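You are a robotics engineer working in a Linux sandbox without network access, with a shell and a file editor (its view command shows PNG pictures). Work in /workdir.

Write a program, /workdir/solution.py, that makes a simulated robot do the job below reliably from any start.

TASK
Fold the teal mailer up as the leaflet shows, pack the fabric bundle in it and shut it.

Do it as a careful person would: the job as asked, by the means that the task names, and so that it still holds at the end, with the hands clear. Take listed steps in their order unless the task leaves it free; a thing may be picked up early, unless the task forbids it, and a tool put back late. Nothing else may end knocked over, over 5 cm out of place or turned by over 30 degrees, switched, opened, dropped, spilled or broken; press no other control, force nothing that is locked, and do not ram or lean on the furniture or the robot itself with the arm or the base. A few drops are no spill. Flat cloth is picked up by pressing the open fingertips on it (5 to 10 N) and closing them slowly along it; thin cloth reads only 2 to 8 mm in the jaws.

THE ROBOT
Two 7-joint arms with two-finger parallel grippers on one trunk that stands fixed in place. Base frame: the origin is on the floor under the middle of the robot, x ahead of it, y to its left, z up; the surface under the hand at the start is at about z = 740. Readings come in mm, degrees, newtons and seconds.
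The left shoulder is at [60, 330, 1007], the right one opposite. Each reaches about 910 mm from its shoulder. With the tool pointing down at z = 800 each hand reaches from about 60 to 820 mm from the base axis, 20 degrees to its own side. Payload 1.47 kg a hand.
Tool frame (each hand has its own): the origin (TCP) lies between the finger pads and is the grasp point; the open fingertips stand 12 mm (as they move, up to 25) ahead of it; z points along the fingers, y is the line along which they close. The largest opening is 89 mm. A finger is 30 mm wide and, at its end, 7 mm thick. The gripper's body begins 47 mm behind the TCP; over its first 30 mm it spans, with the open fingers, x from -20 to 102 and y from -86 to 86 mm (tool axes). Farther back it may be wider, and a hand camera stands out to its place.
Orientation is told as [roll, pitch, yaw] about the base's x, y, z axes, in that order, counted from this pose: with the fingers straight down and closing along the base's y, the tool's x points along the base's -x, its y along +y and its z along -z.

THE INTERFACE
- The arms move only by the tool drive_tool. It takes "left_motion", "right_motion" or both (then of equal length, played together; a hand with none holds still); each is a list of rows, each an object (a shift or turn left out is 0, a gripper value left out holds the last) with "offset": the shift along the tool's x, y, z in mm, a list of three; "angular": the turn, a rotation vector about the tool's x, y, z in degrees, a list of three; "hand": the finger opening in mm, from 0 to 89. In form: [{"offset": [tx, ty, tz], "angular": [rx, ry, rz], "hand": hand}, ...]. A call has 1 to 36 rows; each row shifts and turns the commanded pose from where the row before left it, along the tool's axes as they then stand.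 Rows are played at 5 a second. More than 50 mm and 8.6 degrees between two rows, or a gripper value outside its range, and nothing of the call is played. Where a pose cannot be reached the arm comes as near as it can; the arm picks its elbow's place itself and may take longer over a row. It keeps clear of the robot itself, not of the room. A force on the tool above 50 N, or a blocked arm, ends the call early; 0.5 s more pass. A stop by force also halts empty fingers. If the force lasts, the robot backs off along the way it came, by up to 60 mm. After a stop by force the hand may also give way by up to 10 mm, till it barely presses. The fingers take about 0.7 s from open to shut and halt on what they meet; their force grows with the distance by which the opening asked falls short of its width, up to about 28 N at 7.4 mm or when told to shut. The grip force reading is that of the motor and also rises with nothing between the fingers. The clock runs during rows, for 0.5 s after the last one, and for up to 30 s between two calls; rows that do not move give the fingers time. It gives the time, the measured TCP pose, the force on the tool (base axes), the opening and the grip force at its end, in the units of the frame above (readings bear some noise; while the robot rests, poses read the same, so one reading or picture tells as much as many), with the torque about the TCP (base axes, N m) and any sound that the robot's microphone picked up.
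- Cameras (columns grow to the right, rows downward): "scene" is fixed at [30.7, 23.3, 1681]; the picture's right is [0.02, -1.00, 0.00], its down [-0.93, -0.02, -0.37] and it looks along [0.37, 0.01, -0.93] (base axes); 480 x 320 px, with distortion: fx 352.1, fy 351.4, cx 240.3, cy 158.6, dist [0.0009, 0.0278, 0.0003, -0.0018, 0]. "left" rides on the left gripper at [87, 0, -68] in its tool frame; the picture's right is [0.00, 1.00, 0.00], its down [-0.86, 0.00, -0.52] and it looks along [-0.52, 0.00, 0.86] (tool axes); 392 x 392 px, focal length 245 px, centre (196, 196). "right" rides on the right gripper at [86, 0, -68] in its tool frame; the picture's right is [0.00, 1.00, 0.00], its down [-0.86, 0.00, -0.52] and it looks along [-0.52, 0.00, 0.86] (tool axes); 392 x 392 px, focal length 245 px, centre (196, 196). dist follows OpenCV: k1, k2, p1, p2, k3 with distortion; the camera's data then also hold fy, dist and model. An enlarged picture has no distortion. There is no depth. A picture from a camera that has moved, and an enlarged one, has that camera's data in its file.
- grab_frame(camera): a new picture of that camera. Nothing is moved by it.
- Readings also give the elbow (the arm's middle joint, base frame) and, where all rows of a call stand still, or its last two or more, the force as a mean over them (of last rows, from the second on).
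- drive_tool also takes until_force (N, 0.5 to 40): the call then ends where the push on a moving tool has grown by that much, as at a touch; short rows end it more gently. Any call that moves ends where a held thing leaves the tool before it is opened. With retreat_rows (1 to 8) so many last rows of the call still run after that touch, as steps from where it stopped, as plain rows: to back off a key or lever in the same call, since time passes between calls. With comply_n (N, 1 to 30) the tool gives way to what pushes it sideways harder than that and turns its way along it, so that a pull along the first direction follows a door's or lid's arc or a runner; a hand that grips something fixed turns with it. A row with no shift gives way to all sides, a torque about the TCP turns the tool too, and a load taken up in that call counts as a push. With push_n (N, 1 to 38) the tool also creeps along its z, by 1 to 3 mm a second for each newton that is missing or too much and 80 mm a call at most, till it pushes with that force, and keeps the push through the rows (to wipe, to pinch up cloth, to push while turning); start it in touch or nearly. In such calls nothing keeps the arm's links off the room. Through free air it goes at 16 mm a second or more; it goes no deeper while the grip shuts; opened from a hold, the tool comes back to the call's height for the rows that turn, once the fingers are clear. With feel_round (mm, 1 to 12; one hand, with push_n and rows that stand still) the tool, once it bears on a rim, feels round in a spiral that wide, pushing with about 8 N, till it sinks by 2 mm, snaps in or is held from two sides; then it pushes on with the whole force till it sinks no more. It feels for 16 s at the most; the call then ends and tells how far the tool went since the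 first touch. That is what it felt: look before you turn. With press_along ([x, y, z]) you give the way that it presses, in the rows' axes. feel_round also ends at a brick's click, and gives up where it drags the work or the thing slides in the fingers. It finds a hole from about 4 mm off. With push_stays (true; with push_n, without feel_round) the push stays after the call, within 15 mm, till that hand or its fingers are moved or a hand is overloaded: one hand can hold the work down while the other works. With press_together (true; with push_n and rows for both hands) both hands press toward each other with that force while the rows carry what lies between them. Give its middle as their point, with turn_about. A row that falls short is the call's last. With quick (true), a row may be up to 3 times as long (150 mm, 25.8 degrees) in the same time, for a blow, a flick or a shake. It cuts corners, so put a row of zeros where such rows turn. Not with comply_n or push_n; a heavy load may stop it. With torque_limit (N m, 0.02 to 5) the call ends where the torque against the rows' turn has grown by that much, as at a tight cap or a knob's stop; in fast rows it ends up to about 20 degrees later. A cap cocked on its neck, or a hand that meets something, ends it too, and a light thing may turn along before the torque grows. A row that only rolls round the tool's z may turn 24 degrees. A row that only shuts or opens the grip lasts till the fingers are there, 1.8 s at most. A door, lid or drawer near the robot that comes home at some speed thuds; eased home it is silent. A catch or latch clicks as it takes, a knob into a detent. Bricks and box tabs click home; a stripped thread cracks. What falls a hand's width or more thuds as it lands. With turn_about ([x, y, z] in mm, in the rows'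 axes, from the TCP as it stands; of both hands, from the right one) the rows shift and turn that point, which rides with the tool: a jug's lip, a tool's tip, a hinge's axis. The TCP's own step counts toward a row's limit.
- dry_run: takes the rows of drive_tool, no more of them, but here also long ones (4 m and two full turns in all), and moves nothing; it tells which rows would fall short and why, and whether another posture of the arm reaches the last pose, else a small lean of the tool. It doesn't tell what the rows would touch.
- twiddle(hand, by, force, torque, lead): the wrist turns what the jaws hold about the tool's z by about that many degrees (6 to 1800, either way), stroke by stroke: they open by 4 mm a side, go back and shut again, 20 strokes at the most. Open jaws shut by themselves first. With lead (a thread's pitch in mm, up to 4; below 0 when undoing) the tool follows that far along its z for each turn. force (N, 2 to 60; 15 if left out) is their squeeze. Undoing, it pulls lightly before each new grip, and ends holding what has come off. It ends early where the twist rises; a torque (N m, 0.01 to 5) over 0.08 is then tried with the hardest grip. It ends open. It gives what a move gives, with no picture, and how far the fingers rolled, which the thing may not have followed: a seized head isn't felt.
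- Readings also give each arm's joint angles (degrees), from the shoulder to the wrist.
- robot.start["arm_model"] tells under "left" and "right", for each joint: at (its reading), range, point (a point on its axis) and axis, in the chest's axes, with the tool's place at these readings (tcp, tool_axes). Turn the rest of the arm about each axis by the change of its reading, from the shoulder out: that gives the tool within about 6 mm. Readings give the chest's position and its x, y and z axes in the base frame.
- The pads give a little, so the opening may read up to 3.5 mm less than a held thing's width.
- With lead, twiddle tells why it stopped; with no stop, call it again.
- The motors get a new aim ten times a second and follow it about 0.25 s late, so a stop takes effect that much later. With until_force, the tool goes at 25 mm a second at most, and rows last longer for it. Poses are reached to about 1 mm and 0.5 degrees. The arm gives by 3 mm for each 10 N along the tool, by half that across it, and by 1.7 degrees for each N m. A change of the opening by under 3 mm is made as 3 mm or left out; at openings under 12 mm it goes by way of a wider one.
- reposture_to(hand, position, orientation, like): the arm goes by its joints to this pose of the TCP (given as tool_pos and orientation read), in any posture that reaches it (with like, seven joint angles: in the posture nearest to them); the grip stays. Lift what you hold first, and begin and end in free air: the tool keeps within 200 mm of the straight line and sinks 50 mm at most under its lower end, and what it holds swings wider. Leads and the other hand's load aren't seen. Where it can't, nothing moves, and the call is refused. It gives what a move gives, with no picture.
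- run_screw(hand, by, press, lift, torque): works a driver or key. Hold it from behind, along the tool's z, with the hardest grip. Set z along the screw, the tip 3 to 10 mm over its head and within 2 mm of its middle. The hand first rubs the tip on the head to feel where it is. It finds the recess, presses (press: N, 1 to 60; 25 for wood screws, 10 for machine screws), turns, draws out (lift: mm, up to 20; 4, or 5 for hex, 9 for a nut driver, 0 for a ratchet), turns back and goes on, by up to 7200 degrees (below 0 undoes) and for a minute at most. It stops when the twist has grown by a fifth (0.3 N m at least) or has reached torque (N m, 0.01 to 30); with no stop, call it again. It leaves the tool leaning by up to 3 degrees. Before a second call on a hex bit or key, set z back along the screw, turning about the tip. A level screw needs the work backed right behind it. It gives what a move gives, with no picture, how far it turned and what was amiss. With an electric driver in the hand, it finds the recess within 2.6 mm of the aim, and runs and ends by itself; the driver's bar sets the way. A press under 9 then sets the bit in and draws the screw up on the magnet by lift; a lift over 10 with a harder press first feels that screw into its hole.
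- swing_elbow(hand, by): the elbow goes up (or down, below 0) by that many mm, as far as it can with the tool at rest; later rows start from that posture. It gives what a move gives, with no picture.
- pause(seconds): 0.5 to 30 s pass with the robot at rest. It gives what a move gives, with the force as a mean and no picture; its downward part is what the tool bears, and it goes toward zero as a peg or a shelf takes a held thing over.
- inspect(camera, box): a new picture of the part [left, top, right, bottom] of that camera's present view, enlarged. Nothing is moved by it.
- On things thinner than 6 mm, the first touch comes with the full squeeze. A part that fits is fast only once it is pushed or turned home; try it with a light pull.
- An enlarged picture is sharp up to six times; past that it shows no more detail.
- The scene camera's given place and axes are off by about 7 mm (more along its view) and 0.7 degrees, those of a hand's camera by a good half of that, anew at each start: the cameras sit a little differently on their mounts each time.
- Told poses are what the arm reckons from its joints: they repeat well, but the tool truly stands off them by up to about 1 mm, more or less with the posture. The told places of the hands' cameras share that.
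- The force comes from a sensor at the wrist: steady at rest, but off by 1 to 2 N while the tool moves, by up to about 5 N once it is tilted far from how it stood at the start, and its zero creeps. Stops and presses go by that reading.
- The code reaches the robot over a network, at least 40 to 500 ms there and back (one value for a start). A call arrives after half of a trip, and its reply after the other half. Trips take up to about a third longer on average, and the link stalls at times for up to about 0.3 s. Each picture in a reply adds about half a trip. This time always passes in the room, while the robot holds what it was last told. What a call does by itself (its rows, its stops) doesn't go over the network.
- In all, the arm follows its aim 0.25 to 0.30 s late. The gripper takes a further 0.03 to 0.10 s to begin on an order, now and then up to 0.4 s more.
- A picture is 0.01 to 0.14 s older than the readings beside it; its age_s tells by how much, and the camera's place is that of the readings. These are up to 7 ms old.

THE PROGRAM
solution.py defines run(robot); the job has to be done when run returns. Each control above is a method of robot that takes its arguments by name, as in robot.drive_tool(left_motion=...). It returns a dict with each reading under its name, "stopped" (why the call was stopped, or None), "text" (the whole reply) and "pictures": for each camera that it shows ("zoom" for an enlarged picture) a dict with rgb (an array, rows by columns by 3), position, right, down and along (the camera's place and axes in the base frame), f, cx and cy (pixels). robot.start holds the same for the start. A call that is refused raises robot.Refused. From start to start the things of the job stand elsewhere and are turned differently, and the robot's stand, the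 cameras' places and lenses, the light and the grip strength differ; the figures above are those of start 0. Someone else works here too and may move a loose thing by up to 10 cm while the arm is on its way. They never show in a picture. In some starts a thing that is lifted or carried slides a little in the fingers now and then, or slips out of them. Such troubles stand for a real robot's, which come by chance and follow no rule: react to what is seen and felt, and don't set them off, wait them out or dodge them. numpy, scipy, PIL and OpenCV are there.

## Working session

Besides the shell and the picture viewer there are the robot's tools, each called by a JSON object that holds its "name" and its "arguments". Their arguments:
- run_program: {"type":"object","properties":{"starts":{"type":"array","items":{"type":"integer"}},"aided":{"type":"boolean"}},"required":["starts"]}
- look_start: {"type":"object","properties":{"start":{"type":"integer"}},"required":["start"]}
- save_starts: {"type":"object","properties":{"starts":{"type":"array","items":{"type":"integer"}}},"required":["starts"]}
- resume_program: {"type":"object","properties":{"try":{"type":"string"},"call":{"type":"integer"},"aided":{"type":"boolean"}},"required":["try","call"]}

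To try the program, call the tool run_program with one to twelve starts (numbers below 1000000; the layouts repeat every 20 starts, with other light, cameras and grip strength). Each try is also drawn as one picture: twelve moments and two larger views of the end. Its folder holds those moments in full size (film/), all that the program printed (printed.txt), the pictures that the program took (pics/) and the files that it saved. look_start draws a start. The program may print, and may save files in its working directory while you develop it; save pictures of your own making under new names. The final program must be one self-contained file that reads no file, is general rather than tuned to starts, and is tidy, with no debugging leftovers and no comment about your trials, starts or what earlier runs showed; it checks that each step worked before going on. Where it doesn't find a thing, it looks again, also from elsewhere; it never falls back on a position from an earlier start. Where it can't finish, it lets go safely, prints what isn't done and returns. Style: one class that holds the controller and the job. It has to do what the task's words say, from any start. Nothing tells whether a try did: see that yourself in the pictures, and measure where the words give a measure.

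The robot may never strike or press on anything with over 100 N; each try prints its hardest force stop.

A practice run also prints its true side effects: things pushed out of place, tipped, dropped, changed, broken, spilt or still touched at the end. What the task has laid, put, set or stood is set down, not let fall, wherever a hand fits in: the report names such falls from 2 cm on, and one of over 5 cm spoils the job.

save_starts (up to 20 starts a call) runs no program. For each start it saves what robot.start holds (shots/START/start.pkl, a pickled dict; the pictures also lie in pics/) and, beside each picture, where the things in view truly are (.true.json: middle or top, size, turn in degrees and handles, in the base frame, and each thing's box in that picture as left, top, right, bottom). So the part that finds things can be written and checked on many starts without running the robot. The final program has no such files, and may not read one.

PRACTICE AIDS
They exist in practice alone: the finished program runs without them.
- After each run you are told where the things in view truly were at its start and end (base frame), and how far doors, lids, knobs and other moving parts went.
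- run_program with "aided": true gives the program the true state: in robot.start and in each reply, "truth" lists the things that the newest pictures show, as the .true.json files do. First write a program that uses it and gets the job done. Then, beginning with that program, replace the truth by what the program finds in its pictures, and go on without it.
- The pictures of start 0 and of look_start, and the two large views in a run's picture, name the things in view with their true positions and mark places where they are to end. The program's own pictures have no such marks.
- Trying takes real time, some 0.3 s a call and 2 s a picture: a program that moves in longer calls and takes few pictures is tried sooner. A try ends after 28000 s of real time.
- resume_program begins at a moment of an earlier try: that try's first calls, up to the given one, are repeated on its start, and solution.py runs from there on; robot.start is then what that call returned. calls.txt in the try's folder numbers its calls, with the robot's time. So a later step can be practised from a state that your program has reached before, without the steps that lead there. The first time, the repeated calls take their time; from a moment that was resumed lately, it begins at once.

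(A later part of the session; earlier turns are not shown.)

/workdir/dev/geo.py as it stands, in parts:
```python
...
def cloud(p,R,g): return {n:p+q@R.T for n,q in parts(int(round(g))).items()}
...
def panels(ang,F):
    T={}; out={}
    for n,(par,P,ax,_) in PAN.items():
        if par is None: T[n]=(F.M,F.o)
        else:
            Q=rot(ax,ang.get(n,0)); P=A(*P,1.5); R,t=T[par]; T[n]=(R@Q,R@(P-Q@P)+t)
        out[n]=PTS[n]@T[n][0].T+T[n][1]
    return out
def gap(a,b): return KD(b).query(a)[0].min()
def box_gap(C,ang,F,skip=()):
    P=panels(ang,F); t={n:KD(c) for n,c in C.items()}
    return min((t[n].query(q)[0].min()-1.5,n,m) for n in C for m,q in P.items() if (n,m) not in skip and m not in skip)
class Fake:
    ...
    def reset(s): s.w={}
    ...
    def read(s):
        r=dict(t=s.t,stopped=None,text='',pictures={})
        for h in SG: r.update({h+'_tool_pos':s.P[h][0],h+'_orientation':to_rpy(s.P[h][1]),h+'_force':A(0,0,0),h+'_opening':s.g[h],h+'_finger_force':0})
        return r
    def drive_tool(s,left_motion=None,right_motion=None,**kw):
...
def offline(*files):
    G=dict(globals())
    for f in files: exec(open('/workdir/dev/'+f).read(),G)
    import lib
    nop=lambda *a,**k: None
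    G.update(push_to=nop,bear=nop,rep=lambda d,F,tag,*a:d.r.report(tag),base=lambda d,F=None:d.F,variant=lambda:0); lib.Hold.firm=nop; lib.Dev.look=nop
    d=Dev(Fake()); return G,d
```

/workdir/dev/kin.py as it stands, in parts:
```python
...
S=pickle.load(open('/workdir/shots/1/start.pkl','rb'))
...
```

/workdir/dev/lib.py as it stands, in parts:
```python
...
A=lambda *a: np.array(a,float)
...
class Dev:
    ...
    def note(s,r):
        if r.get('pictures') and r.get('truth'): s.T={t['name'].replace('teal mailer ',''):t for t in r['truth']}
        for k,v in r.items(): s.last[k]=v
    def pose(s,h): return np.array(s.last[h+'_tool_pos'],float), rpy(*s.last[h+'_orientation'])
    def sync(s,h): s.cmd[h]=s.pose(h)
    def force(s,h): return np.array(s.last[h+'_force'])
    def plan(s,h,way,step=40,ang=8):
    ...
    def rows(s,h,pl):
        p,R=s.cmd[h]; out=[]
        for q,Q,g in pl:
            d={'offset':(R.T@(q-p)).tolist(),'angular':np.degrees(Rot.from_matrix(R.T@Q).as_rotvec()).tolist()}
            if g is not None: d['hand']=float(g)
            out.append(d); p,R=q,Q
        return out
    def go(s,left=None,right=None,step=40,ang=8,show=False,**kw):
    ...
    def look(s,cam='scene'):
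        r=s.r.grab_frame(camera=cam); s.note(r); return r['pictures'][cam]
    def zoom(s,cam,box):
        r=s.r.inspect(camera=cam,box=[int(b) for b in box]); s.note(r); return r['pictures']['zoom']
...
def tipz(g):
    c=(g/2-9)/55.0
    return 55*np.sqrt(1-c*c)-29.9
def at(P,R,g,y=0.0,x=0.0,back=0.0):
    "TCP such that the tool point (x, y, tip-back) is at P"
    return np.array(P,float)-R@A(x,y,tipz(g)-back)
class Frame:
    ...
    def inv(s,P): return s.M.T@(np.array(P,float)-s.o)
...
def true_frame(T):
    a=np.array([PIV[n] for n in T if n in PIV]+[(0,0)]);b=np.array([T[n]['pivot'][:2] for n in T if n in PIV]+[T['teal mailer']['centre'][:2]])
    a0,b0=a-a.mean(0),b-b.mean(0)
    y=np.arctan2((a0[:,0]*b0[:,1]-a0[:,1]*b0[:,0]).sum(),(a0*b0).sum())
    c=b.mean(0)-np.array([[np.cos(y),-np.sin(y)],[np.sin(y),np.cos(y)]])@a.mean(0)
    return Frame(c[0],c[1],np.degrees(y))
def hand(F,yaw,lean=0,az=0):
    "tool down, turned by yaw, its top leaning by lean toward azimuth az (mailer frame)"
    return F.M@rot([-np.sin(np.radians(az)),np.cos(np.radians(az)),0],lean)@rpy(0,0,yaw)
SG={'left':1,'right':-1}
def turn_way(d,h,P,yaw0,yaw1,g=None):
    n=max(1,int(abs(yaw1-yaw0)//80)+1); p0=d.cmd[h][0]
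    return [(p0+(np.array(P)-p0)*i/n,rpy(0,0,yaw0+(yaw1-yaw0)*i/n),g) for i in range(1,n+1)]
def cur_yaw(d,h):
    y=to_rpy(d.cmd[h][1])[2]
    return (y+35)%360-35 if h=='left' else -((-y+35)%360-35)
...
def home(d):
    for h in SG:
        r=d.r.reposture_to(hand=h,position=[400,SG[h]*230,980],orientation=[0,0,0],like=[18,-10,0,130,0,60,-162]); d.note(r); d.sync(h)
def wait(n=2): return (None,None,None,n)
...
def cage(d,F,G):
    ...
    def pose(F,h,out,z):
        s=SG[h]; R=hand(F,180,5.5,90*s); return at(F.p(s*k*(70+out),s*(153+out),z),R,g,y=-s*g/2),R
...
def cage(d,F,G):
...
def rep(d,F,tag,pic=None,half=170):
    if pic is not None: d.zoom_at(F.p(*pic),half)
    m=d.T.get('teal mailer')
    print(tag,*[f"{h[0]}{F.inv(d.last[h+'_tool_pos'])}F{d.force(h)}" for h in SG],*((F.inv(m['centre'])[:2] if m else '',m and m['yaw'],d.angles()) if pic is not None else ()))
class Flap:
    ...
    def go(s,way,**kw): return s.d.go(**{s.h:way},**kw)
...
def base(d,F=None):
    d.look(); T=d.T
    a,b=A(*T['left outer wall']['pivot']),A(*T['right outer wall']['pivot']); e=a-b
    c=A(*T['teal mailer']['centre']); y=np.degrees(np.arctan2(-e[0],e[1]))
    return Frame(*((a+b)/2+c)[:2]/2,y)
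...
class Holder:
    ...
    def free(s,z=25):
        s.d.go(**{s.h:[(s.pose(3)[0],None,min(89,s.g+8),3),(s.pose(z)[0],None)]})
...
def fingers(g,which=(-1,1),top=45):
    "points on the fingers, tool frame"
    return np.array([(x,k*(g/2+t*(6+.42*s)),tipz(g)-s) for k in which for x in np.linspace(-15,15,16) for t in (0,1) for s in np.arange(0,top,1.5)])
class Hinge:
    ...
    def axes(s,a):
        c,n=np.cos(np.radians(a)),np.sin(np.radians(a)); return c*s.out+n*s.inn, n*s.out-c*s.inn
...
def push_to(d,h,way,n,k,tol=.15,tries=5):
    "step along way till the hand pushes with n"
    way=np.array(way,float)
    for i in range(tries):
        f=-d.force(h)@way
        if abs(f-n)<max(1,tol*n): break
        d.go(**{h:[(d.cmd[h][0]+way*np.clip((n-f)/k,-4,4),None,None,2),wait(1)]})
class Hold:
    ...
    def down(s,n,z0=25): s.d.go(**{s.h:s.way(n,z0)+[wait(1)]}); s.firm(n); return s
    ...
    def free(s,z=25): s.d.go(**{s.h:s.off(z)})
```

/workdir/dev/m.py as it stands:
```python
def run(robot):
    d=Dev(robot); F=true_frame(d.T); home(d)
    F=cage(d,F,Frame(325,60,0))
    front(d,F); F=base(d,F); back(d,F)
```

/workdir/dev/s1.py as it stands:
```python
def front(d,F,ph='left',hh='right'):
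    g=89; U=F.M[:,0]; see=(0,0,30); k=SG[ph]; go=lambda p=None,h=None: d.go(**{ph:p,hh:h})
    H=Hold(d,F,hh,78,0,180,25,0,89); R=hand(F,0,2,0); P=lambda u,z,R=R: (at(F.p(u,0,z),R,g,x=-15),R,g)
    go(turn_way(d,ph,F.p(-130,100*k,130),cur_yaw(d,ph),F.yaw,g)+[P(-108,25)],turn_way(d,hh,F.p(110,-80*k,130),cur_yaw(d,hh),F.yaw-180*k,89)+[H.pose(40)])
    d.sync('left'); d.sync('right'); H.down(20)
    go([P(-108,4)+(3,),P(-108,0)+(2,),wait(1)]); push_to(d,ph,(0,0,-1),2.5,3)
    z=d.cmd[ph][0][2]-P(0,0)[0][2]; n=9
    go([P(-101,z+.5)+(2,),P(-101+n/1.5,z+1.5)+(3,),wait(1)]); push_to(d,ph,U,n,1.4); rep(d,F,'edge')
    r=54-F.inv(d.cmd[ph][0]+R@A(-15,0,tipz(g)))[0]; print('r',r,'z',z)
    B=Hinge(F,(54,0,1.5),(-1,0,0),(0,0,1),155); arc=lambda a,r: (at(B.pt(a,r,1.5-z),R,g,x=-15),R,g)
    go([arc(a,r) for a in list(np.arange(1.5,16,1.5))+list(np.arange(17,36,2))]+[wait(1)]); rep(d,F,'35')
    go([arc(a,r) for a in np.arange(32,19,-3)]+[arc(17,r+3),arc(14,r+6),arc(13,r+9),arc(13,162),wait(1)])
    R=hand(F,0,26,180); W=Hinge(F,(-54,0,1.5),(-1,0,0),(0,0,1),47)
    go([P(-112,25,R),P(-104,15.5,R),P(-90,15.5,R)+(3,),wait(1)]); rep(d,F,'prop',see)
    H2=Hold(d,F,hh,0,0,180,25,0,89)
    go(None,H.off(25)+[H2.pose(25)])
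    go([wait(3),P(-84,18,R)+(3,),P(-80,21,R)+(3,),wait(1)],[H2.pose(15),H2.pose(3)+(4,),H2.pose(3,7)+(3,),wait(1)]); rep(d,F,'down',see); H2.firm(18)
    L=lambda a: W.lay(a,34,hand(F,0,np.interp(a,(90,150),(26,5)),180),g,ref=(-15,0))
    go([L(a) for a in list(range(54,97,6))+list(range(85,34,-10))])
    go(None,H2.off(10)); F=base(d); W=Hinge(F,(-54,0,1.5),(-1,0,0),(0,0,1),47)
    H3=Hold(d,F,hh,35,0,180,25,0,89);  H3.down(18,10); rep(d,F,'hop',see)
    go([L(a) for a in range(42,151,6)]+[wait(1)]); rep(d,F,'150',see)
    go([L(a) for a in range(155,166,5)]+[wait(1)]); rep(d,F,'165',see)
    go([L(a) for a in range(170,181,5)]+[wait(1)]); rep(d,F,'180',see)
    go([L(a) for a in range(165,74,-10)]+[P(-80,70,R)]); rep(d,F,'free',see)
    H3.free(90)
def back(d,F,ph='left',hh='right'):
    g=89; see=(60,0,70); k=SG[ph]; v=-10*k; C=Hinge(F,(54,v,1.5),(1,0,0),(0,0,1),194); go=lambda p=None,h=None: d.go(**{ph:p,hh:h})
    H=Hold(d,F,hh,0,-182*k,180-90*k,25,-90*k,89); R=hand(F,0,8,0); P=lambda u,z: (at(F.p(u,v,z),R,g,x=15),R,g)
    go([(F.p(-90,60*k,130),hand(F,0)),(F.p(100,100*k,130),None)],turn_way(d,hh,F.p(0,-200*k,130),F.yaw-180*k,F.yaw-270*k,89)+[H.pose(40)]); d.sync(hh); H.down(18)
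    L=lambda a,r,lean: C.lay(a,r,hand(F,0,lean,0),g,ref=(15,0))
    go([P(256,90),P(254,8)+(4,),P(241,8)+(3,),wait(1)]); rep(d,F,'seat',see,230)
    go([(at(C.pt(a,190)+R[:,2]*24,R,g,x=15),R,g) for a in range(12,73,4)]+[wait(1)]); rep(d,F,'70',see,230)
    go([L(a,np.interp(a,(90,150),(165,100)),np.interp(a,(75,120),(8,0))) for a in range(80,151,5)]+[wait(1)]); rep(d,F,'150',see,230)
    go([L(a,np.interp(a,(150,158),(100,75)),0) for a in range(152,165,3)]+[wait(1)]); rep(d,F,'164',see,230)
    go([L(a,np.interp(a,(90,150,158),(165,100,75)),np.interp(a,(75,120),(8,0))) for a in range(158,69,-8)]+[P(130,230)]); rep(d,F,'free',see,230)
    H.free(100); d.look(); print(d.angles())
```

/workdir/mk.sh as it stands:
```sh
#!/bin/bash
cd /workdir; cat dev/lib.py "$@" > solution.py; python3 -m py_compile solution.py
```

View /workdir/runs/027_start15/film.png

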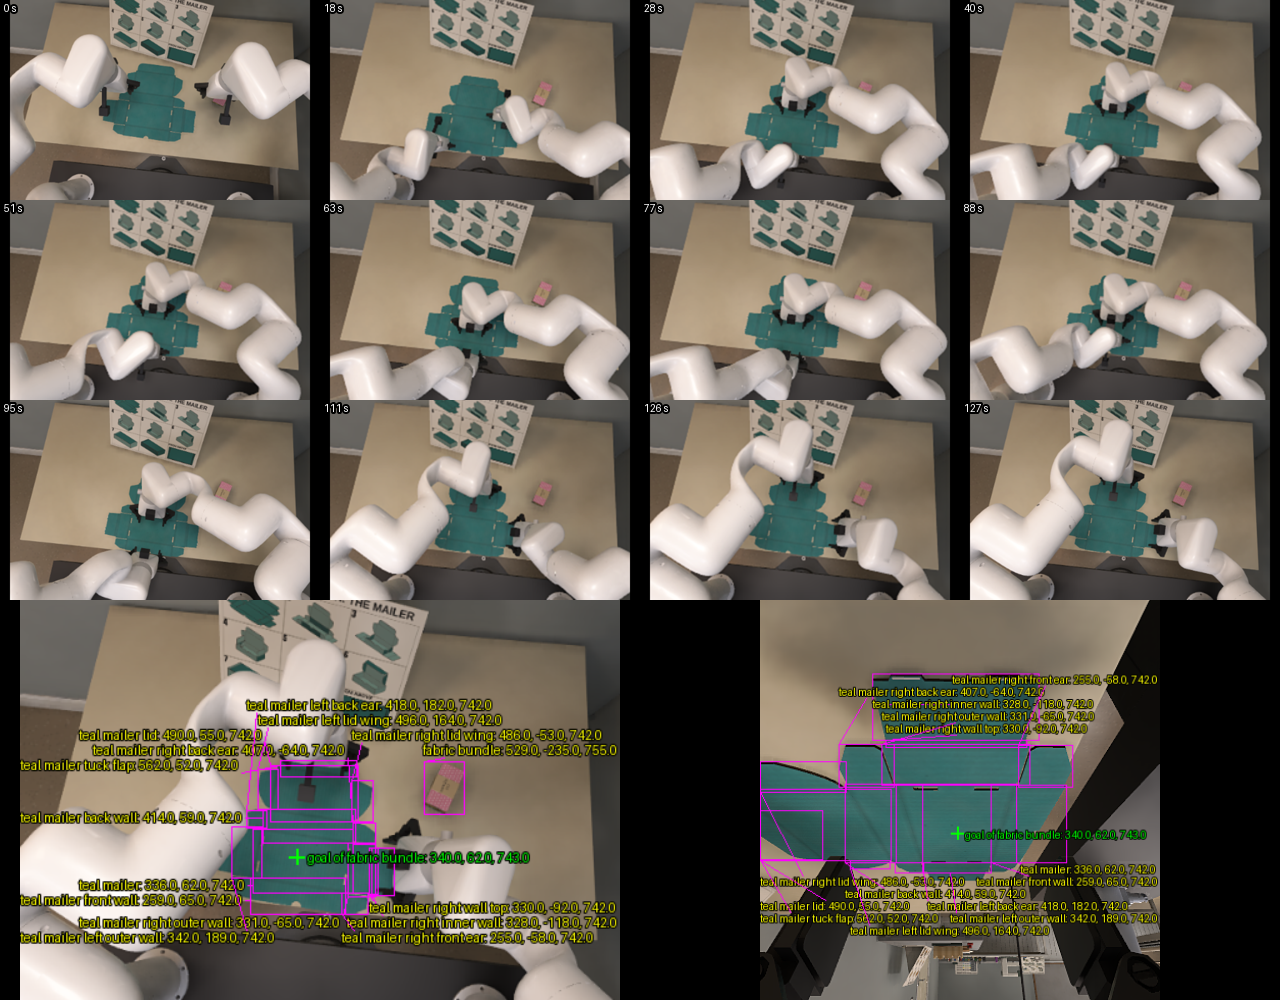

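```bash
cd /workdir; python3 - <<'E'
s=open('dev/s1.py').read()
s=s.replace("go([P(-108,4)+(3,),P(-108,0)+(2,),wait(1)]); push_to(d,ph,(0,0,-1),2.5,3)","go([P(-108,4)+(3,),P(-108,-2)+(2,),wait(1)]); push_to(d,ph,(0,0,-1),3,2.5)")
s=s.replace("P(-101,z+.5)+(2,),P(-101+n/1.5,z+1.5)+(3,)","P(-101,z+.3)+(2,),P(-101+n/2,z+.8)+(3,)").replace("push_to(d,ph,U,n,1.4)","push_to(d,ph,U,n,1.8)")
open('dev/s1.py','w').write(s)
open('dev/m.py','w').write('''def run(robot):
    d=Dev(robot); F=true_frame(d.T); home(d)
    F=cage(d,F,Frame(350 if F.o[0]>380 else 310,70,0))
    front(d,F); F=base(d,F); back(d,F)
''')
E
./mk.sh dev/s1.py dev/m.py
```

```text
(no output)
```

{"name": "run_program", "arguments": {"starts": [15], "aided": true}}

```text
start 15: the program ran to its end; ended at 120 s after 55 calls; force stops 0; side effects: club box lid is still touched; picture: runs/028_start15/film.png
truly, at the start (base frame, mm): teal mailer middle [398.0, 80.0, 741.0], turned -92.0 degrees; fabric bundle middle [529.0, -235.0, 755.0], turned 160.0 degrees; teal mailer inside top [402.0, 80.0, 743.0], turned -92.0 degrees; teal mailer left outer wall middle [402.0, 207.0, 741.0], turned to 0.0 degrees (shut 90.0, open 0.0); teal mailer left back ear middle [478.0, 201.0, 741.0], turned to 0.0 degrees (shut 90.0, open 0.0); teal mailer left wall top middle [403.0, 234.0, 741.0], turned to 0.0 degrees (shut 90.0, open 0.0); teal mailer left inner wall middle [403.0, 260.0, 741.0], turned to 0.0 degrees (shut 90.0, open 0.0); teal mailer left front ear middle [325.0, 206.0, 741.0], turned to -0.0 degrees (shut 90.0, open 0.0); teal mailer back wall middle [475.0, 78.0, 741.0], turned to -0.0 degrees (shut 90.0, open 0.0); teal mailer right inner wall middle [392.0, -100.0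, 741.0], turned to 0.0 degrees (shut 90.0, open 0.0); teal mailer left lid wing middle [556.0, 184.0, 741.0], turned to 0.0 degrees (shut 90.0, open 0.0); teal mailer right wall top middle [393.0, -74.0, 741.0], turned to 0.0 degrees (shut 90.0, open 0.0); teal mailer front wall middle [320.0, 83.0, 741.0], turned to 0.0 degrees (shut 90.0, open 0.0); teal mailer right back ear middle [470.0, -45.0, 741.0], turned to 0.0 degrees (shut 90.0, open 0.0); teal mailer right outer wall middle [394.0, -47.0, 741.0], turned to 0.0 degrees (shut 90.0, open 0.0); teal mailer lid middle [551.0, 75.0, 741.0], turned to -0.0 degrees (shut 90.0, open 0.0)
truly, at the end (base frame, mm): teal mailer middle [366.0, 75.0, 741.0], turned -93.0 degrees; fabric bundle middle [529.0, -235.0, 755.0], turned 160.0 degrees; teal mailer inside top [370.0, 74.0, 743.0], turned -93.0 degrees; teal mailer lid middle [346.0, 75.0, 807.0], turned to 11.4 degrees (shut 90.0, open 0.0); teal mailer tuck flap middle [287.0, 78.0, 849.0], turned to 1.1 degrees (shut 90.0, open 0.0); teal mailer front wall middle [312.0, 77.0, 765.0], turned to 88.9 degrees (shut 90.0, open 0.0); teal mailer back wall middle [404.0, 73.0, 759.0], turned to 132.5 degrees (shut 90.0, open 0.0); teal mailer right lid wing middle [340.0, -33.0, 808.0], turned to 0.0 degrees (shut 90.0, open 0.0); teal mailer left lid wing middle [349.0, 184.0, 808.0], turned to 0.0 degrees (shut 90.0, open 0.0); teal mailer right inner wall middle [358.0, -105.0, 742.0], turned to 0.3 degrees (shut 90.0, open 0.0); teal mailer right back ear middle [402.0, -50.0, 760.0], turned to -7.5 degrees (shut 90.0, open 0.0); teal mailer right wall top middle [359.0, -79.0, 742.0], turned to -0.4 degrees (shut 90.0, open 0.0); teal mailer right outer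 wall middle [360.0, -52.0, 742.0], turned to 0.1 degrees (shut 90.0, open 0.0); teal mailer right front ear middle [292.0, -40.0, 763.0], turned to -39.8 degrees (shut 90.0, open 0.0); teal mailer left front ear middle [302.0, 195.0, 763.0], turned to -39.8 degrees (shut 90.0, open 0.0); teal mailer left back ear middle [413.0, 196.0, 760.0], turned to -7.5 degrees (shut 90.0, open 0.0)
truly, parts that move: teal mailer left outer wall turns from 90 (shut) to 0 (open) degrees: 0 at the start, 0 to 1.4 on the way, 0.1 at the end; teal mailer left back ear turns from 90 (shut) to 0 (open) degrees: 0 at the start, -18.5 to 0.1 on the way, -7.5 at the end; teal mailer left wall top turns from 90 (shut) to 0 (open) degrees: 0 at the start, 0 to 0 on the way, -0 at the end; teal mailer left inner wall turns from 90 (shut) to 0 (open) degrees: 0 at the start, 0 to 0 on the way, -0 at the end; teal mailer left front ear turns from 90 (shut) to 0 (open) degrees: -0 at the start, -78.1 to -0 on the way, -39.8 at the end; teal mailer back wall turns from 90 (shut) to 0 (open) degrees: -0 at the start, -0 to 145.5 on the way, 132.5 at the end; teal mailer right inner wall turns from 90 (shut) to 0 (open) degrees: 0 at the start, 0 to 0.5 on the way, 0.3 at the end; teal mailer left lid wing turns from 90 (shut) to 0 (open) degrees: 0 at the start, 0 to 0.1 on the way, 0 at the end
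cage {'left': np.float64(-1.0), 'right': np.float64(-2.0)} (array([0.6, 0.2, 1.5]), array([3.3, 1.1, 5.6])) (array([-0.1, -0.7,  1.6]), array([ 2.8, -0.5,  4.9]))
caged [10.8  0.3  0. ] -2.59
edge l[-115.1    0.8   12.8]F[-8.1  0.   3.2] r[68.9  1.7 19.3]F[ 0.2 -3.6 17.8]
r 150.50000000000003 z -1.1599999999999682
35 l[-89.2   1.7  97.7]F[-8.   2.   2.8] r[70.1  2.2 19.3]F[ 2.2 -2.2 16.9]
prop l[-108.9    0.3   20.1]F[-2.4 -0.1  0. ] r[70.1  2.2 19.1]F[ 2.2 -2.1 16.7] [2.2 0.8] -93.0 BW=10 FW=1 LOW=1 L=0 ROW=2
down l[-101.4    1.9   23.3]F[-4.8  1.4 -4.1] r[-5.9  2.1 21.6]F[ 3.5 -1.2 12.8] [7.1 2. ] -93.0 BW=10 FW=30 LOW=1 ROW=1
hop l[-110.    -2.3   19.2]F[-0.1  0.  -0.2] r[26.   1.5 19.4]F[ 0.9 -4.1 17. ] [0. 0.] -93.0 BW=10 FW=36 LOW=1 ROW=1
150 l[-44.4   0.9  33.8]F[-9.9  1.9  8.8] r[26.5  2.  19.3]F[ 1.9 -2.9 15.9] [1. 1.] -93.0 BW=10 FW=142 LFE=-15 RFE=-15
165 l[-41.1   0.5  29.4]F[-12.7   4.7  18.3] r[26.6  2.  19.3]F[ 2.3 -2.8 15.6] [1. 1.] -93.0 BW=10 FW=153 LFE=-51 RFE=-51
180 l[-38.5   0.4  23.6]F[-12.7   6.1  21.5] r[26.7  2.  19.2]F[ 2.5 -2.8 15.3] [1. 1.] -93.0 BW=10 FW=161 LFE=-78 RFE=-78
free l[-99.6   0.8  74.8]F[ 0.3  0.2 -0.5] r[26.8  2.1 19.2]F[ 1.9 -3.4 16.2] [1. 1.] -93.0 BW=10 FW=91 LFE=-40 RFE=-40
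seat l[257.8  -9.4  17.6]F[ 0.   0.  -0.2] r[   0.1 -172.2   19.1]F[-3.4 -5.9 18.9] [-1.  1.] -93.0 BW=10 FW=91 RFE=-40
70 l[127.5  -8.3 167.7]F[ 1.5  0.1 -0.6] r[   0.3 -171.8   19.3]F[-2.7 -5.2 18.2] [-2.   0.9] -92.0 BW=62 FW=91 L=12 RFE=-40 RIW=0 RWT=-0 TF=3
150 l[-17.4  -9.5  66.8]F[-0.7 -0.3  4.6] r[   0.4 -171.6   19.2]F[-2.5 -4.6 17.6] [-2.   0.9] -92.0 BW=139 FW=91 LBE=-5 LFE=-40 L=19 RBE=-5 RFE=-40 TF=1
164 l[ -0.7 -12.   48.7]F[-4.8  3.9 30.8] r[   0.4 -171.4   19.2]F[-2.  -3.9 16.8] [-1.  1.] -93.0 BW=146 FW=89 LBE=-18 L=17 RBE=-18 RFE=-40 TF=1
STOP stopped in row 4 (left hand): the held thing left the tool; the commanded pose is now the measured one
free l[-14.7  -8.5  87. ]F[ 0.9 -0.1  0.4] r[   0.4 -171.4   19.8]F[-0.7 -0.3  3.3] [-1.1  1.9] -92.0 BW=133 FW=89 LBE=-8 LFE=-40 L=12 RBE=-8 RFE=-40 TF=1
BW=132 FW=89 LBE=-8 LFE=-40 L=11 RBE=-8 RFE=-40 TF=1
```

```bash
cd /workdir
cat >> dev/lib.py <<'E'
import re
def _go(s,left=None,right=None,step=40,ang=8,**kw):
    pl={h:s.plan(h,w,step,ang) for h,w in (('left',left),('right',right)) if w}
    n=max(len(v) for v in pl.values())
    for h in pl: pl[h]+= [pl[h][-1]]*(n-len(pl[h]))
    tries=0
    while len(next(iter(pl.values()))):
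        r=s.r.drive_tool(**{h+'_motion':s.rows(h,pl[h][:36]) for h in pl},**kw); s.note(r); s.n+=1; old=dict(s.cmd)
        for l in r['text'].split('\n'):
            if ('reach' in l or 'sound' in l or 'click' in l or 'short' in l) : print('!!',l[:170])
        for h in pl: s.cmd[h]=pl[h][:36][-1][:2]
        s.log.append(f"{s.n} t{r['t']} "+' '.join(f"{h[0]}{'*' if h in pl else ' '} {A(*r[h+'_tool_pos'])-s.cmd[h][0]} F{s.force(h)} g{r[h+'_opening']}" for h in s.cmd)); open('log.txt','w').write('\n'.join(s.log))
        if r['stopped']:
            print('STOP',r['stopped'][:90])
            for h in SG: s.sync(h)
            if 'held thing' not in r['stopped'] or tries>3: break
            tries+=1; k=max(0,int(re.search(r'row (\d+)',r['stopped']).group(1))-1); rest={}
            for h in SG:
                w=pl[h][k:] if h in pl else [old[h]+(None,)]*len(next(iter(pl.values()))[k:])
                rest[h]=s.plan(h,[w[0]+(3,)],1e9,1e9)+w[1:]
            pl=rest
        else: pl={h:v[36:] for h,v in pl.items()}
    if kw.get('push_n') or kw.get('comply_n'):
        for h in pl: s.sync(h)
    return r
Dev.go=_go
def firm(d,h,n,tries=4):
    "press straight down with n, with no force to the side"
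    z=d.cmd[h][1][:,2]
    for i in range(tries):
        f=d.force(h); side=A(f[0],f[1],0)
        if abs(f[2]-n)<.12*n and np.linalg.norm(side)<.12*n: break
        d.go(**{h:[(d.cmd[h][0]+z*np.clip((n-f[2])/2.4,-5,5)+side/2.2,None,None,2),wait(1)]})
Hold.firm=lambda s,n: firm(s.d,s.h,n)
def lay(s,a,r,R,g,ref=(0,0),gap=0,which=(-1,1),top=45):
    e,n=s.axes(a); q=(fingers(g,which,top)-A(*ref,tipz(g)))@R.T
    m=q@e+r<=s.L
    return at(s.P+e*r+n*(1.5+gap-(q[m]@n).min()),R,g,x=ref[0],y=ref[1]),R,g
Hinge.lay=lay
def resume(robot):
    d=Dev(robot); d.cam0=None; d.cam0=d.look(); return d
def _zoom_at(s,P,half,cam='scene'):
    c=getattr(s,'cam0',None) or s.r.start['pictures'][cam]
    d=np.array(P,float)-c['position']; z=d@c['along']
    u=c['cx']+c['f']*(d@c['right'])/z; v=c['cy']+c['f']*(d@c['down'])/z
    w=half*c['f']/z
    return s.zoom(cam,[max(0,u-1.5*w),max(0,v-w),min(480,u+1.5*w),min(320,v+w)])
Dev.zoom_at=_zoom_at
E
python3 - <<'E'
s=open('/workdir/dev/s1.py').read()
a=s.index("    go([L(a) for a in range(42,151,6)]"); b=s.index("    H3.free(90)")
s=s[:a]+'''    go([L(a) for a in range(42,151,6)]+[wait(1)]); a=150
    while a<165 and np.linalg.norm(d.force(ph))<16: a+=3; go([L(a),wait(1)])
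    rep(d,F,f'over {a}',see)
    go([L(b) for b in range(a-8,74,-10)]+[P(-80,70,R)])
'''+s[b:]
a=s.index("    go([L(a,np.interp(a,(90,150),(165,100))"); b=s.index("    H.free(100)")
s=s[:a]+'''    M=lambda a: L(a,np.interp(a,(90,150),(165,75)),np.interp(a,(75,120),(8,0)))
    go([M(a) for a in range(80,151,5)]+[wait(1)]); a=150
    while a<168 and np.linalg.norm(d.force(ph))<20: a+=3; go([M(a),wait(1)])
    rep(d,F,f'over {a}',see,230)
    go([M(b) for b in range(a-6,69,-8)]+[P(130,230)])
'''+s[b:]
s=s.replace("; rep(d,F,'prop',see)","").replace("; rep(d,F,'down',see)","").replace("; rep(d,F,'hop',see)","").replace("; rep(d,F,'seat',see,230)","").replace("; rep(d,F,'70',see,230)","")
open('/workdir/dev/s1.py','w').write(s)
E
cat > dev/s2.py <<'E'
OTHER={'left':'right','right':'left'}
def ear_way(F,h,k,w=81):
    "k=1 back ear, -1 front ear"
    s=SG[h]; up=A(k*np.cos(np.radians(w)),0,np.sin(np.radians(w))); inn=A(-k*up[2],0,k*up[0])
    E=Hinge(F,A(54*k,99.8*s,1.5)+up*16,(0,s,0),inn,52); out=[]
    for a in range(-30,166,8):
        lean=np.interp(a,(20,120),(27,20)) if k>0 else 12; az=np.interp(a,(30,130),(90,140)) if k>0 else 90
        R=hand(F,270*s,lean,az*s); p=E.lay(a,38+9*np.cos(np.radians(a)),R,0,top=24)[0]
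        p[2]+=F.o[2]+(20 if k>0 else 17)-(p+R[:,2]*tipz(0))[2]
        out.append((a,(p,R,0)))
    return out
def ears(d,F,h):
    s=SG[h]; o=OTHER[h]; go=lambda p=None,q=None: d.go(**{h:p,o:q}); see=(0,60*s,40)
    H=Hold(d,F,o,-8,-15*s,-270*s,15,-90*s,0)
    up=lambda w,z,v=0: (w[0]+F.M@A(0,v*s,z),w[1],0)
    W=[w for a,w in ear_way(F,h,1)]
    go(turn_way(d,h,up(W[0],100,50)[0],cur_yaw(d,h),F.yaw+270*s,0)+[up(W[0],30,40)],turn_way(d,o,F.p(-20,-130*s,140),cur_yaw(d,o),F.yaw-270*s,0)+[H.pose(80),H.pose(30)])
    d.sync(h); d.sync(o); H.down(27); rep(d,F,'held',see)
    go([up(W[0],0,15)]+W+[wait(1)]); rep(d,F,'back ear',see)
    V=[w for a,w in ear_way(F,h,-1)]
    go(W[-2:-10:-2]+[up(W[-10],50,10),up(V[0],60),up(V[0],0)+(3,)]+V+[wait(1)]); rep(d,F,'front ear',see)
    go(V[-2:-10:-2]+[up(V[-10],60,10),up(V[-10],100,60)]); H.free(100); rep(d,F,'done',see)
E
cat > dev/c2.py <<'E'
from geo import *
G,d=offline('s2.py'); d.F=F=Frame(360,70,0)
ang=dict(FW=81,BW=81,L=5)
for h in ('left',):
  for k,n in ((1,'LBE'),(-1,'LFE')):
    for a,(p,R,g) in G['ear_way'](F,h,k)[::3]:
        C=cloud(p,R,g); an=dict(ang,**{n:a}); 
        if k<0: an['LBE']=80
        print(k,a,F.inv(p+R[:,2]*tipz(0)),*[f'{x:.0f}' if not isinstance(x,str) else x for x in box_gap(C,an,F,skip=(('finger',n),))],'| ear %.1f'%gap(C['finger'],panels(an,F)[n]))
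for h in SG: G['ears'](d,F,h)
E
cd dev; time python3 c2.py
```

```text
1 -30 [100.7 126.8  20. ] 9 body LLW | ear 3.6
1 -6 [ 81.7 144.3  20. ] 13 body LLW | ear 5.1
1 18 [ 62.  150.6  20. ] 11 finger LIW | ear 4.6
1 42 [ 40.5 145.4  20. ] 10 finger LIW | ear 2.0
1 66 [ 25.8 132.4  20. ] 11 finger LOW | ear 1.9
1 90 [ 19.  115.7  20. ] 9 body LLW | ear 1.6
1 114 [ 18.9 100.8  20. ] 12 finger LOW | ear 1.5
1 138 [25.1 86.2 20. ] 9 body LLW | ear 1.7
1 162 [37.9 75.  20. ] -1 body LLW | ear 1.6
-1 -30 [-101.4  126.4   17. ] 14 knuckle LFE | ear 4.6
-1 -6 [-81.6 144.3  17. ] 16 knuckle LFE | ear 2.3
-1 18 [-63.7 151.1  17. ] 13 finger LIW | ear 2.6
-1 42 [-43.4 148.   17. ] 11 finger LIW | ear 2.4
-1 66 [-26.2 133.4  17. ] 11 finger LOW | ear 1.5
-1 90 [-19. 116.  17.] 9 finger LBE | ear 1.7
-1 114 [-18.6 101.5  17. ] 7 finger LBE | ear 1.2
-1 138 [-23.6  87.6  17. ] 9 knuckle LFE | ear 0.5
-1 162 [-33.1  76.5  17. ] 3 finger FW | ear 0.8
held t13 table:29,r,knuckle
back ear t20 hands:29,body,body table:29,r,knuckle
front ear t29 hands:31,body,body joint l:5,4 table:29,r,knuckle
done t34 hands:35,body,body table:29,r,knuckle
held t40 table:29,l,knuckle
back ear t46 hands:30,body,body table:29,l,knuckle
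front ear t56 hands:31,body,body table:29,l,knuckle
done t61 hands:35,body,body table:29,l,knuckle
real	0m45.833s
user	0m44.485s
sys	0m1.126s
```

```bash
cd /workdir/dev; cat > c3.py <<'E'
from geo import *
print(kin.S['arm_model']['left']['range'])
F=Frame(0,0,0)
for yaw in (0,270):
  for lean in (0,12):
    print('yaw',yaw,'lean',lean)
    for y in (130,200,260):
        out=[]
        for x in (200,250,300):
            f=Fake(); d=Dev(f); d.go(left=turn_way(d,'left',A(350,200,900),0,yaw)); f.reset(); d.go(left=[(A(x,y,785),hand(F,yaw,lean,90))]); out.append(f"{f.w['ik l'][0]} {f.w['joint l']} J4={f.q['left'][3]:.0f}")
        print(y,out)
E
python3 c3.py
```

```text
[[-175.0, 175.0], [-116.0, 118.0], [-175.0, 175.0], [-3.0, 181.0], [-175.0, 175.0], [-95.0, 178.0], [-175.0, 175.0]]
yaw 0 lean 0
130 ['-0.0 (7, 4) J4=174', '-0.0 (13, 4) J4=168', '-0.0 (20, 4) J4=161']
200 ['-36.1 (0, 4) J4=181', '-0.0 (4, 4) J4=177', '-0.0 (12, 4) J4=169']
260 ['-125.6 (0, 4) J4=181', '-11.3 (0, 4) J4=181', '-0.0 (8, 4) J4=173']
yaw 0 lean 12
130 ['-1.0 (0, 4) J4=181', '-0.0 (7, 4) J4=174', '-0.0 (7, 7) J4=166']
200 ['-127.1 (0, 4) J4=181', '-5.7 (0, 4) J4=181', '-0.0 (1, 7) J4=172']
260 ['-163.7 (0, 2) J4=181', '-41.4 (0, 4) J4=181', '-0.0 (0, 7) J4=175']
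yaw 270 lean 0
130 ['-0.0 (12, 4) J4=169', '-0.0 (17, 4) J4=164', '-0.0 (22, 4) J4=159']
200 ['-0.0 (1, 4) J4=180', '-0.0 (8, 4) J4=173', '-0.0 (15, 4) J4=166']
260 ['-67.8 (0, 4) J4=181', '-0.0 (2, 4) J4=179', '-0.0 (10, 4) J4=171']
yaw 270 lean 12
130 ['-0.0 (5, 4) J4=176', '-0.0 (12, 4) J4=169', '-0.0 (18, 4) J4=163']
200 ['-56.4 (0, 4) J4=181', '-0.0 (4, 4) J4=177', '-0.0 (12, 4) J4=169']
260 ['-163.1 (0, 2) J4=181', '-0.3 (0, 4) J4=181', '-0.0 (9, 4) J4=172']
```

```bash
cd /workdir; sed -i 's/(27,20)) if k>0 else 12; az=np.interp(a,(30,130),(90,140))/(27,23)) if k>0 else np.interp(a,(20,100),(0,10)); az=np.interp(a,(30,130),(90,146))/' dev/s2.py
cat > dev/m.py <<'E'
def run(robot):
    d=Dev(robot); F=true_frame(d.T); home(d)
    F=cage(d,F,Frame(350,60,0) if F.o[0]>380 else Frame(310,20,0))
    front(d,F); F=base(d,F); back(d,F)
    for h in ('right','left'): F=base(d); ears(d,F,h)
E
./mk.sh dev/s1.py dev/s2.py dev/m.py
```

```text
(no output)
```

{"name": "run_program", "arguments": {"starts": [15], "aided": true}}

```text
start 15: the program crashed; ended at 127 s after 54 calls; force stops 0; side effects: none; picture: runs/029_start15/film.png
truly, at the start (base frame, mm): teal mailer middle [398.0, 80.0, 741.0], turned -92.0 degrees; fabric bundle middle [529.0, -235.0, 755.0], turned 160.0 degrees; teal mailer inside top [402.0, 80.0, 743.0], turned -92.0 degrees; teal mailer left outer wall middle [402.0, 207.0, 741.0], turned to 0.0 degrees (shut 90.0, open 0.0); teal mailer left back ear middle [478.0, 201.0, 741.0], turned to 0.0 degrees (shut 90.0, open 0.0); teal mailer left wall top middle [403.0, 234.0, 741.0], turned to 0.0 degrees (shut 90.0, open 0.0); teal mailer left inner wall middle [403.0, 260.0, 741.0], turned to 0.0 degrees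 (shut 90.0, open 0.0); teal mailer left front ear middle [325.0, 206.0, 741.0], turned to -0.0 degrees (shut 90.0, open 0.0); teal mailer back wall middle [475.0, 78.0, 741.0], turned to -0.0 degrees (shut 90.0, open 0.0); teal mailer right inner wall middle [392.0, -100.0, 741.0], turned to 0.0 degrees (shut 90.0, open 0.0); teal mailer left lid wing middle [556.0, 184.0, 741.0], turned to 0.0 degrees (shut 90.0, open 0.0); teal mailer right wall top middle [393.0, -74.0, 741.0], turned to 0.0 degrees (shut 90.0, open 0.0); teal mailer front wall middle [320.0, 83.0, 741.0], turned to 0.0 degrees (shut 90.0, open 0.0); teal mailer right back ear middle [470.0, -45.0, 741.0], turned to 0.0 degrees (shut 90.0, open 0.0); teal mailer right outer wall middle [394.0, -47.0, 741.0], turned to 0.0 degrees (shut 90.0, open 0.0); teal mailer lid middle [551.0, 75.0, 741.0], turned to -0.0 degrees (shut 90.0, open 0.0)
truly, at the end (base frame, mm): teal mailer middle [366.0, 61.0, 742.0], turned -93.0 degrees; fabric bundle middle [529.0, -235.0, 755.0], turned 160.0 degrees; teal mailer inside top [370.0, 60.0, 743.0], turned -93.0 degrees; teal mailer right lid wing middle [412.0, -51.0, 842.0], turned to 0.1 degrees (shut 90.0, open 0.0); teal mailer right inner wall middle [357.0, -119.0, 742.0], turned to 0.3 degrees (shut 90.0, open 0.0); teal mailer right wall top middle [358.0, -93.0, 742.0], turned to -0.4 degrees (shut 90.0, open 0.0); teal mailer tuck flap middle [411.0, 58.0, 913.0], turned to 1.1 degrees (shut 90.0, open 0.0); teal mailer right back ear middle [420.0, -65.0, 763.0], turned to -11.7 degrees (shut 90.0, open 0.0); teal mailer right outer wall middle [360.0, -66.0, 742.0], turned to 0.0 degrees (shut 90.0, open 0.0); teal mailer right front ear middle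 [297.0, -58.0, 763.0], turned to -18.0 degrees (shut 90.0, open 0.0); teal mailer lid middle [418.0, 58.0, 841.0], turned to 8.4 degrees (shut 90.0, open 0.0); teal mailer back wall middle [421.0, 58.0, 765.0], turned to 86.7 degrees (shut 90.0, open 0.0); teal mailer left lid wing middle [424.0, 167.0, 842.0], turned to 0.1 degrees (shut 90.0, open 0.0); teal mailer front wall middle [310.0, 64.0, 765.0], turned to 84.1 degrees (shut 90.0, open 0.0); teal mailer left back ear middle [432.0, 180.0, 763.0], turned to -11.7 degrees (shut 90.0, open 0.0); leaflet middle [779.0, 83.0, 873.0], turned -101.0 degrees
truly, parts that move: teal mailer left outer wall turns from 90 (shut) to 0 (open) degrees: 0 at the start, 0 to 1.5 on the way, 0 at the end; teal mailer left back ear turns from 90 (shut) to 0 (open) degrees: 0 at the start, -28.1 to 0.1 on the way, -11.7 at the end; teal mailer left wall top turns from 90 (shut) to 0 (open) degrees: 0 at the start, 0 to 0 on the way, -0 at the end; teal mailer left inner wall turns from 90 (shut) to 0 (open) degrees: 0 at the start, 0 to 0 on the way, -0 at the end; teal mailer left front ear turns from 90 (shut) to 0 (open) degrees: -0 at the start, -37.1 to -0 on the way, -18.1 at the end; teal mailer back wall turns from 90 (shut) to 0 (open) degrees: -0 at the start, -0 to 148.8 on the way, 86.7 at the end; teal mailer right inner wall turns from 90 (shut) to 0 (open) degrees: 0 at the start, 0 to 0.6 on the way, 0.3 at the end; teal mailer left lid wing turns from 90 (shut) to 0 (open) degrees: 0 at the start, 0 to 0.1 on the way, 0.1 at the end
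cage {'left': np.float64(-1.0), 'right': np.float64(-2.0)} (array([ 0.7, -0. ,  1.5]), array([3.3, 2.2, 6.1])) (array([-0.6, -0.5,  2. ]), array([2.6, 0. , 3.5]))
caged [11.1 -0.   0. ] -2.91
edge l[-115.2   -0.6   12.9]F[-10.1  -1.2   5.8] r[68.4  0.4 19.4]F[ 0.9 -0.1 18.3]
r 150.49999999999994 z -2.0
35 l[-90.    0.5  97.2]F[-8.3  0.3  3.2] r[69.2  0.4 19.4]F[ 1.7 -0.1 18.1]
over 162 l[-41.9  -0.7  30.1]F[-10.6   3.5  13.9] r[25.8  0.7 19.5]F[ 1.  -0.9 15.7] [1.  0.1] -93.0 BW=10 FW=149 LFE=-37 RFE=-37
over 162 l[ -0.9 -10.8  48. ]F[-1.9  4.2 25.8] r[   0.5 -171.2   19.3]F[-0.6 -0.2 17.4] [-2.  -0.1] -93.0 BW=149 FW=84 LBE=-28 L=13 RBE=-28 RFE=-18 RIW=0 TF=1
BW=87 FW=84 LBE=-12 L=8 RBE=-12 RFE=-18 TF=1
Traceback (most recent call last):
  File "solution.py", line 349, in run
    for h in ('right','left'): F=base(d); ears(d,F,h)
                                 ~~~~^^^
  File "solution.py", line 170, in base
    a,b=A(*T['left outer wall']['pivot']),A(*T['right outer wall']['pivot']); e=a-b
           ~^^^^^^^^^^^^^^^^^^^
KeyError: 'left outer wall'
```

```bash
cd /workdir; cat >> dev/lib.py <<'E'
def base(d,F=None):
    d.look(); T={n:t for n,t in d.T.items() if n in ('front wall','back wall','left outer wall','right outer wall','teal mailer')}
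    if 'teal mailer' not in T: print('no base'); return F
    if 'left outer wall' in T or 'right outer wall' in T: return true_frame(T)
    c=T['teal mailer']; return Frame(*c['centre'][:2],c['yaw']+90)
E
cat > dev/m.py <<'E'
def run(robot):
    d=resume(robot)
    for h in ('right','left'): F=base(d); ears(d,F,h)
E
./mk.sh dev/s2.py dev/m.py; tail -4 runs/029_start15/calls.txt
```

```text
51 123.8 s drive_tool
52 126.0 s drive_tool
53 126.4 s grab_frame
54 127.0 s grab_frame
```

{"name": "resume_program", "arguments": {"try": "029_start15", "call": 53, "aided": true}}

```text
start 15: the program ran to its end; ended at 190 s after 30 calls; force stops 0; side effects: none; picture: runs/030_start15/film.png
truly, at the start (base frame, mm): teal mailer middle [398.0, 80.0, 741.0], turned -92.0 degrees; fabric bundle middle [529.0, -235.0, 755.0], turned 160.0 degrees; teal mailer inside top [402.0, 80.0, 743.0], turned -92.0 degrees; teal mailer left outer wall middle [402.0, 207.0, 741.0], turned to 0.0 degrees (shut 90.0, open 0.0); teal mailer left back ear middle [478.0, 201.0, 741.0], turned to 0.0 degrees (shut 90.0, open 0.0); teal mailer left wall top middle [403.0, 234.0, 741.0], turned to 0.0 degrees (shut 90.0, open 0.0); teal mailer left inner wall middle [403.0, 260.0, 741.0], turned to 0.0 degrees (shut 90.0, open 0.0); teal mailer left front ear middle [325.0, 206.0, 741.0], turned to -0.0 degrees (shut 90.0, open 0.0); teal mailer back wall middle [475.0, 78.0, 741.0], turned to -0.0 degrees (shut 90.0, open 0.0); teal mailer right inner wall middle [392.0, -100.0, 741.0], turned to 0.0 degrees (shut 90.0, open 0.0); teal mailer left lid wing middle [556.0, 184.0, 741.0], turned to 0.0 degrees (shut 90.0, open 0.0); teal mailer right wall top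 middle [393.0, -74.0, 741.0], turned to 0.0 degrees (shut 90.0, open 0.0); teal mailer front wall middle [320.0, 83.0, 741.0], turned to 0.0 degrees (shut 90.0, open 0.0); teal mailer right back ear middle [470.0, -45.0, 741.0], turned to 0.0 degrees (shut 90.0, open 0.0); teal mailer right outer wall middle [394.0, -47.0, 741.0], turned to 0.0 degrees (shut 90.0, open 0.0); teal mailer lid middle [551.0, 75.0, 741.0], turned to -0.0 degrees (shut 90.0, open 0.0)
truly, at the end (base frame, mm): teal mailer middle [285.0, -48.0, 741.0], turned -6.0 degrees; fabric bundle middle [529.0, -235.0, 755.0], turned 160.0 degrees; teal mailer inside top [286.0, -44.0, 743.0], turned -6.0 degrees; teal mailer lid middle [292.0, 18.0, 840.0], turned to 7.8 degrees (shut 90.0, open 0.0); teal mailer tuck flap middle [292.0, 23.0, 912.0], turned to 0.8 degrees (shut 90.0, open 0.0); teal mailer left lid wing middle [184.0, 29.0, 842.0], turned to 0.5 degrees (shut 90.0, open 0.0); teal mailer front wall middle [280.0, -104.0, 765.0], turned to 84.6 degrees (shut 90.0, open 0.0); teal mailer back wall middle [291.0, 10.0, 765.0], turned to 78.6 degrees (shut 90.0, open 0.0); teal mailer right lid wing middle [400.0, 8.0, 841.0], turned to -0.7 degrees (shut 90.0, open 0.0); teal mailer left back ear middle [170.0, 29.0, 762.0], turned to -17.0 degrees (shut 90.0, open 0.0); teal mailer right front ear middle [401.0, -122.0, 763.0], turned to -17.0 degrees (shut 90.0, open 0.0); teal mailer right back ear middle [413.0, 3.0, 762.0], turned to -13.3 degrees (shut 90.0, open 0.0); teal mailer right outer wall middle [412.0, -60.0, 742.0], turned to 0.6 degrees (shut 90.0, open 0.0); teal mailer left front ear middle [158.0, -99.0, 763.0], turned to -17.8 degrees (shut 90.0, open 0.0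); teal mailer left inner wall middle [106.0, -30.0, 745.0], turned to 0.0 degrees (shut 90.0, open 0.0); teal mailer left wall top middle [132.0, -33.0, 744.0], turned to 0.0 degrees (shut 90.0, open 0.0)
truly, parts that move: teal mailer left outer wall turns from 90 (shut) to 0 (open) degrees: 0 at the start, 0 to 2.7 on the way, 2.7 at the end; teal mailer left back ear turns from 90 (shut) to 0 (open) degrees: 0 at the start, -28.1 to 0.1 on the way, -17 at the end; teal mailer left wall top turns from 90 (shut) to 0 (open) degrees: 0 at the start, 0 to 0 on the way, 0 at the end; teal mailer left inner wall turns from 90 (shut) to 0 (open) degrees: 0 at the start, 0 to 0 on the way, 0 at the end; teal mailer left front ear turns from 90 (shut) to 0 (open) degrees: -0 at the start, -37.1 to -0 on the way, -17.8 at the end; teal mailer back wall turns from 90 (shut) to 0 (open) degrees: -0 at the start, -0 to 148.8 on the way, 78.6 at the end; teal mailer right inner wall turns from 90 (shut) to 0 (open) degrees: 0 at the start, 0 to 0.9 on the way, 0.9 at the end; teal mailer left lid wing turns from 90 (shut) to 0 (open) degrees: 0 at the start, 0 to 0.5 on the way, 0.5 at the end
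held l[-8.1  5.5 27.4]F[-1.5  0.3 24.1] r[ 100.6 -177.1   71.3]F[-0.2  0.  -0.1] [-35.6 -92.3] -50.0 BW=92 FW=84 LBE=-12 LLW=0 L=8 RBE=-12 RFE=-18 RLW=-1
back ear l[-8.1  5.4 27.4]F[-1.5  0.5 23.8] r[ 29.9 -80.1  42.7]F[-0.1  0.3 -0.3] [ -75.9 -109.2] -8.0 BW=72 FW=86 LBE=-17 LLW=0 LOW=3 L=8 RBE=-13 RFE=-17 RIW=1 RLW=-1 ROW=1 RWT=1 TF=1
front ear l[-8.1  5.4 27.4]F[-1.5  0.1 23.8] r[-33.5 -80.5  41.2]F[0.  0.  0.2] [ -73.7 -113.1] -7.0 BW=72 FW=85 LBE=-17 LLW=0 LOW=3 L=8 RBE=-13 RFE=-17 RIW=1 RLW=-1 ROW=1 RWT=1 TF=1
done l[ -9.1   7.6 127. ]F[-0.1 -0.4  0. ] r[ -19.  -179.4  141.2]F[-0.2  0.4  0.3] [ -73.7 -113.1] -7.0 BW=73 FW=85 LBE=-17 LFE=-18 LLW=0 L=8 RBE=-13 RFE=-17 RIW=1 RLW=-1 ROW=1 RWT=1 TF=1
!! left hand out of reach, approached as far as the arm can: row 12 (row 12: joint 2, 7 at its end (1 is at the shoulder); short by 20.0 mm and 7.0 degrees)
held l[103.5 169.2 140.6]F[ 0.2 -0.1 -0.1] r[-6.8 -6.3 29.1]F[-1.2 -2.1 27. ] [1. 2.] -5.0 BW=79 FW=85 LBE=-17 LFE=-18 LLW=0 LOW=3 L=8 RBE=-13 RFE=-17 RLW=-1 ROW=1 RWT=1 TF=1
!! left hand out of reach, approached as far as the arm can: row 1 (row 1: joint 2, 7 at its end (1 is at the shoulder); short by 24.0 mm and 7.0 degrees)
back ear l[103.8 167.6 139.7]F[0.5 0.4 0.1] r[-6.7 -6.3 29.1]F[-1.2 -1.7 27.6] [1. 2.] -5.0 BW=79 FW=85 LBE=-17 LFE=-18 LLW=0 LOW=3 L=8 RBE=-13 RFE=-17 RLW=-1 ROW=1 RWT=1 TF=1
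!! left hand out of reach, approached as far as the arm can: row 2 (row 2: joint 2, 7 at its end (1 is at the shoulder); short by 12.0 mm and 0.0 degrees)
front ear l[ 92.7 163.5 141.2]F[ 0.2 -0.2 -0.3] r[-6.6 -6.4 29.1]F[-1.  -1.5 26.6] [1. 2.] -6.0 BW=79 FW=85 LBE=-17 LFE=-18 LLW=0 LOW=3 L=8 RBE=-13 RFE=-17 RLW=-1 ROW=1 RWT=1 TF=1
!! left hand out of reach, approached as far as the arm can: row 4 (row 4: joint 2, 7 at its end (1 is at the shoulder); short by 11.0 mm and 0.0 degrees)
done l[108.4 180.3 146. ]F[ 0.3 -0.1 -0.2] r[ -8.2  -6.8 128. ]F[ 0.4 -0.1  0.6] [1. 2.] -6.0 BW=79 FW=85 LBE=-17 LFE=-18 LLW=0 L=8 RBE=-13 RFE=-17 RLW=-1 ROW=1 TF=1
```

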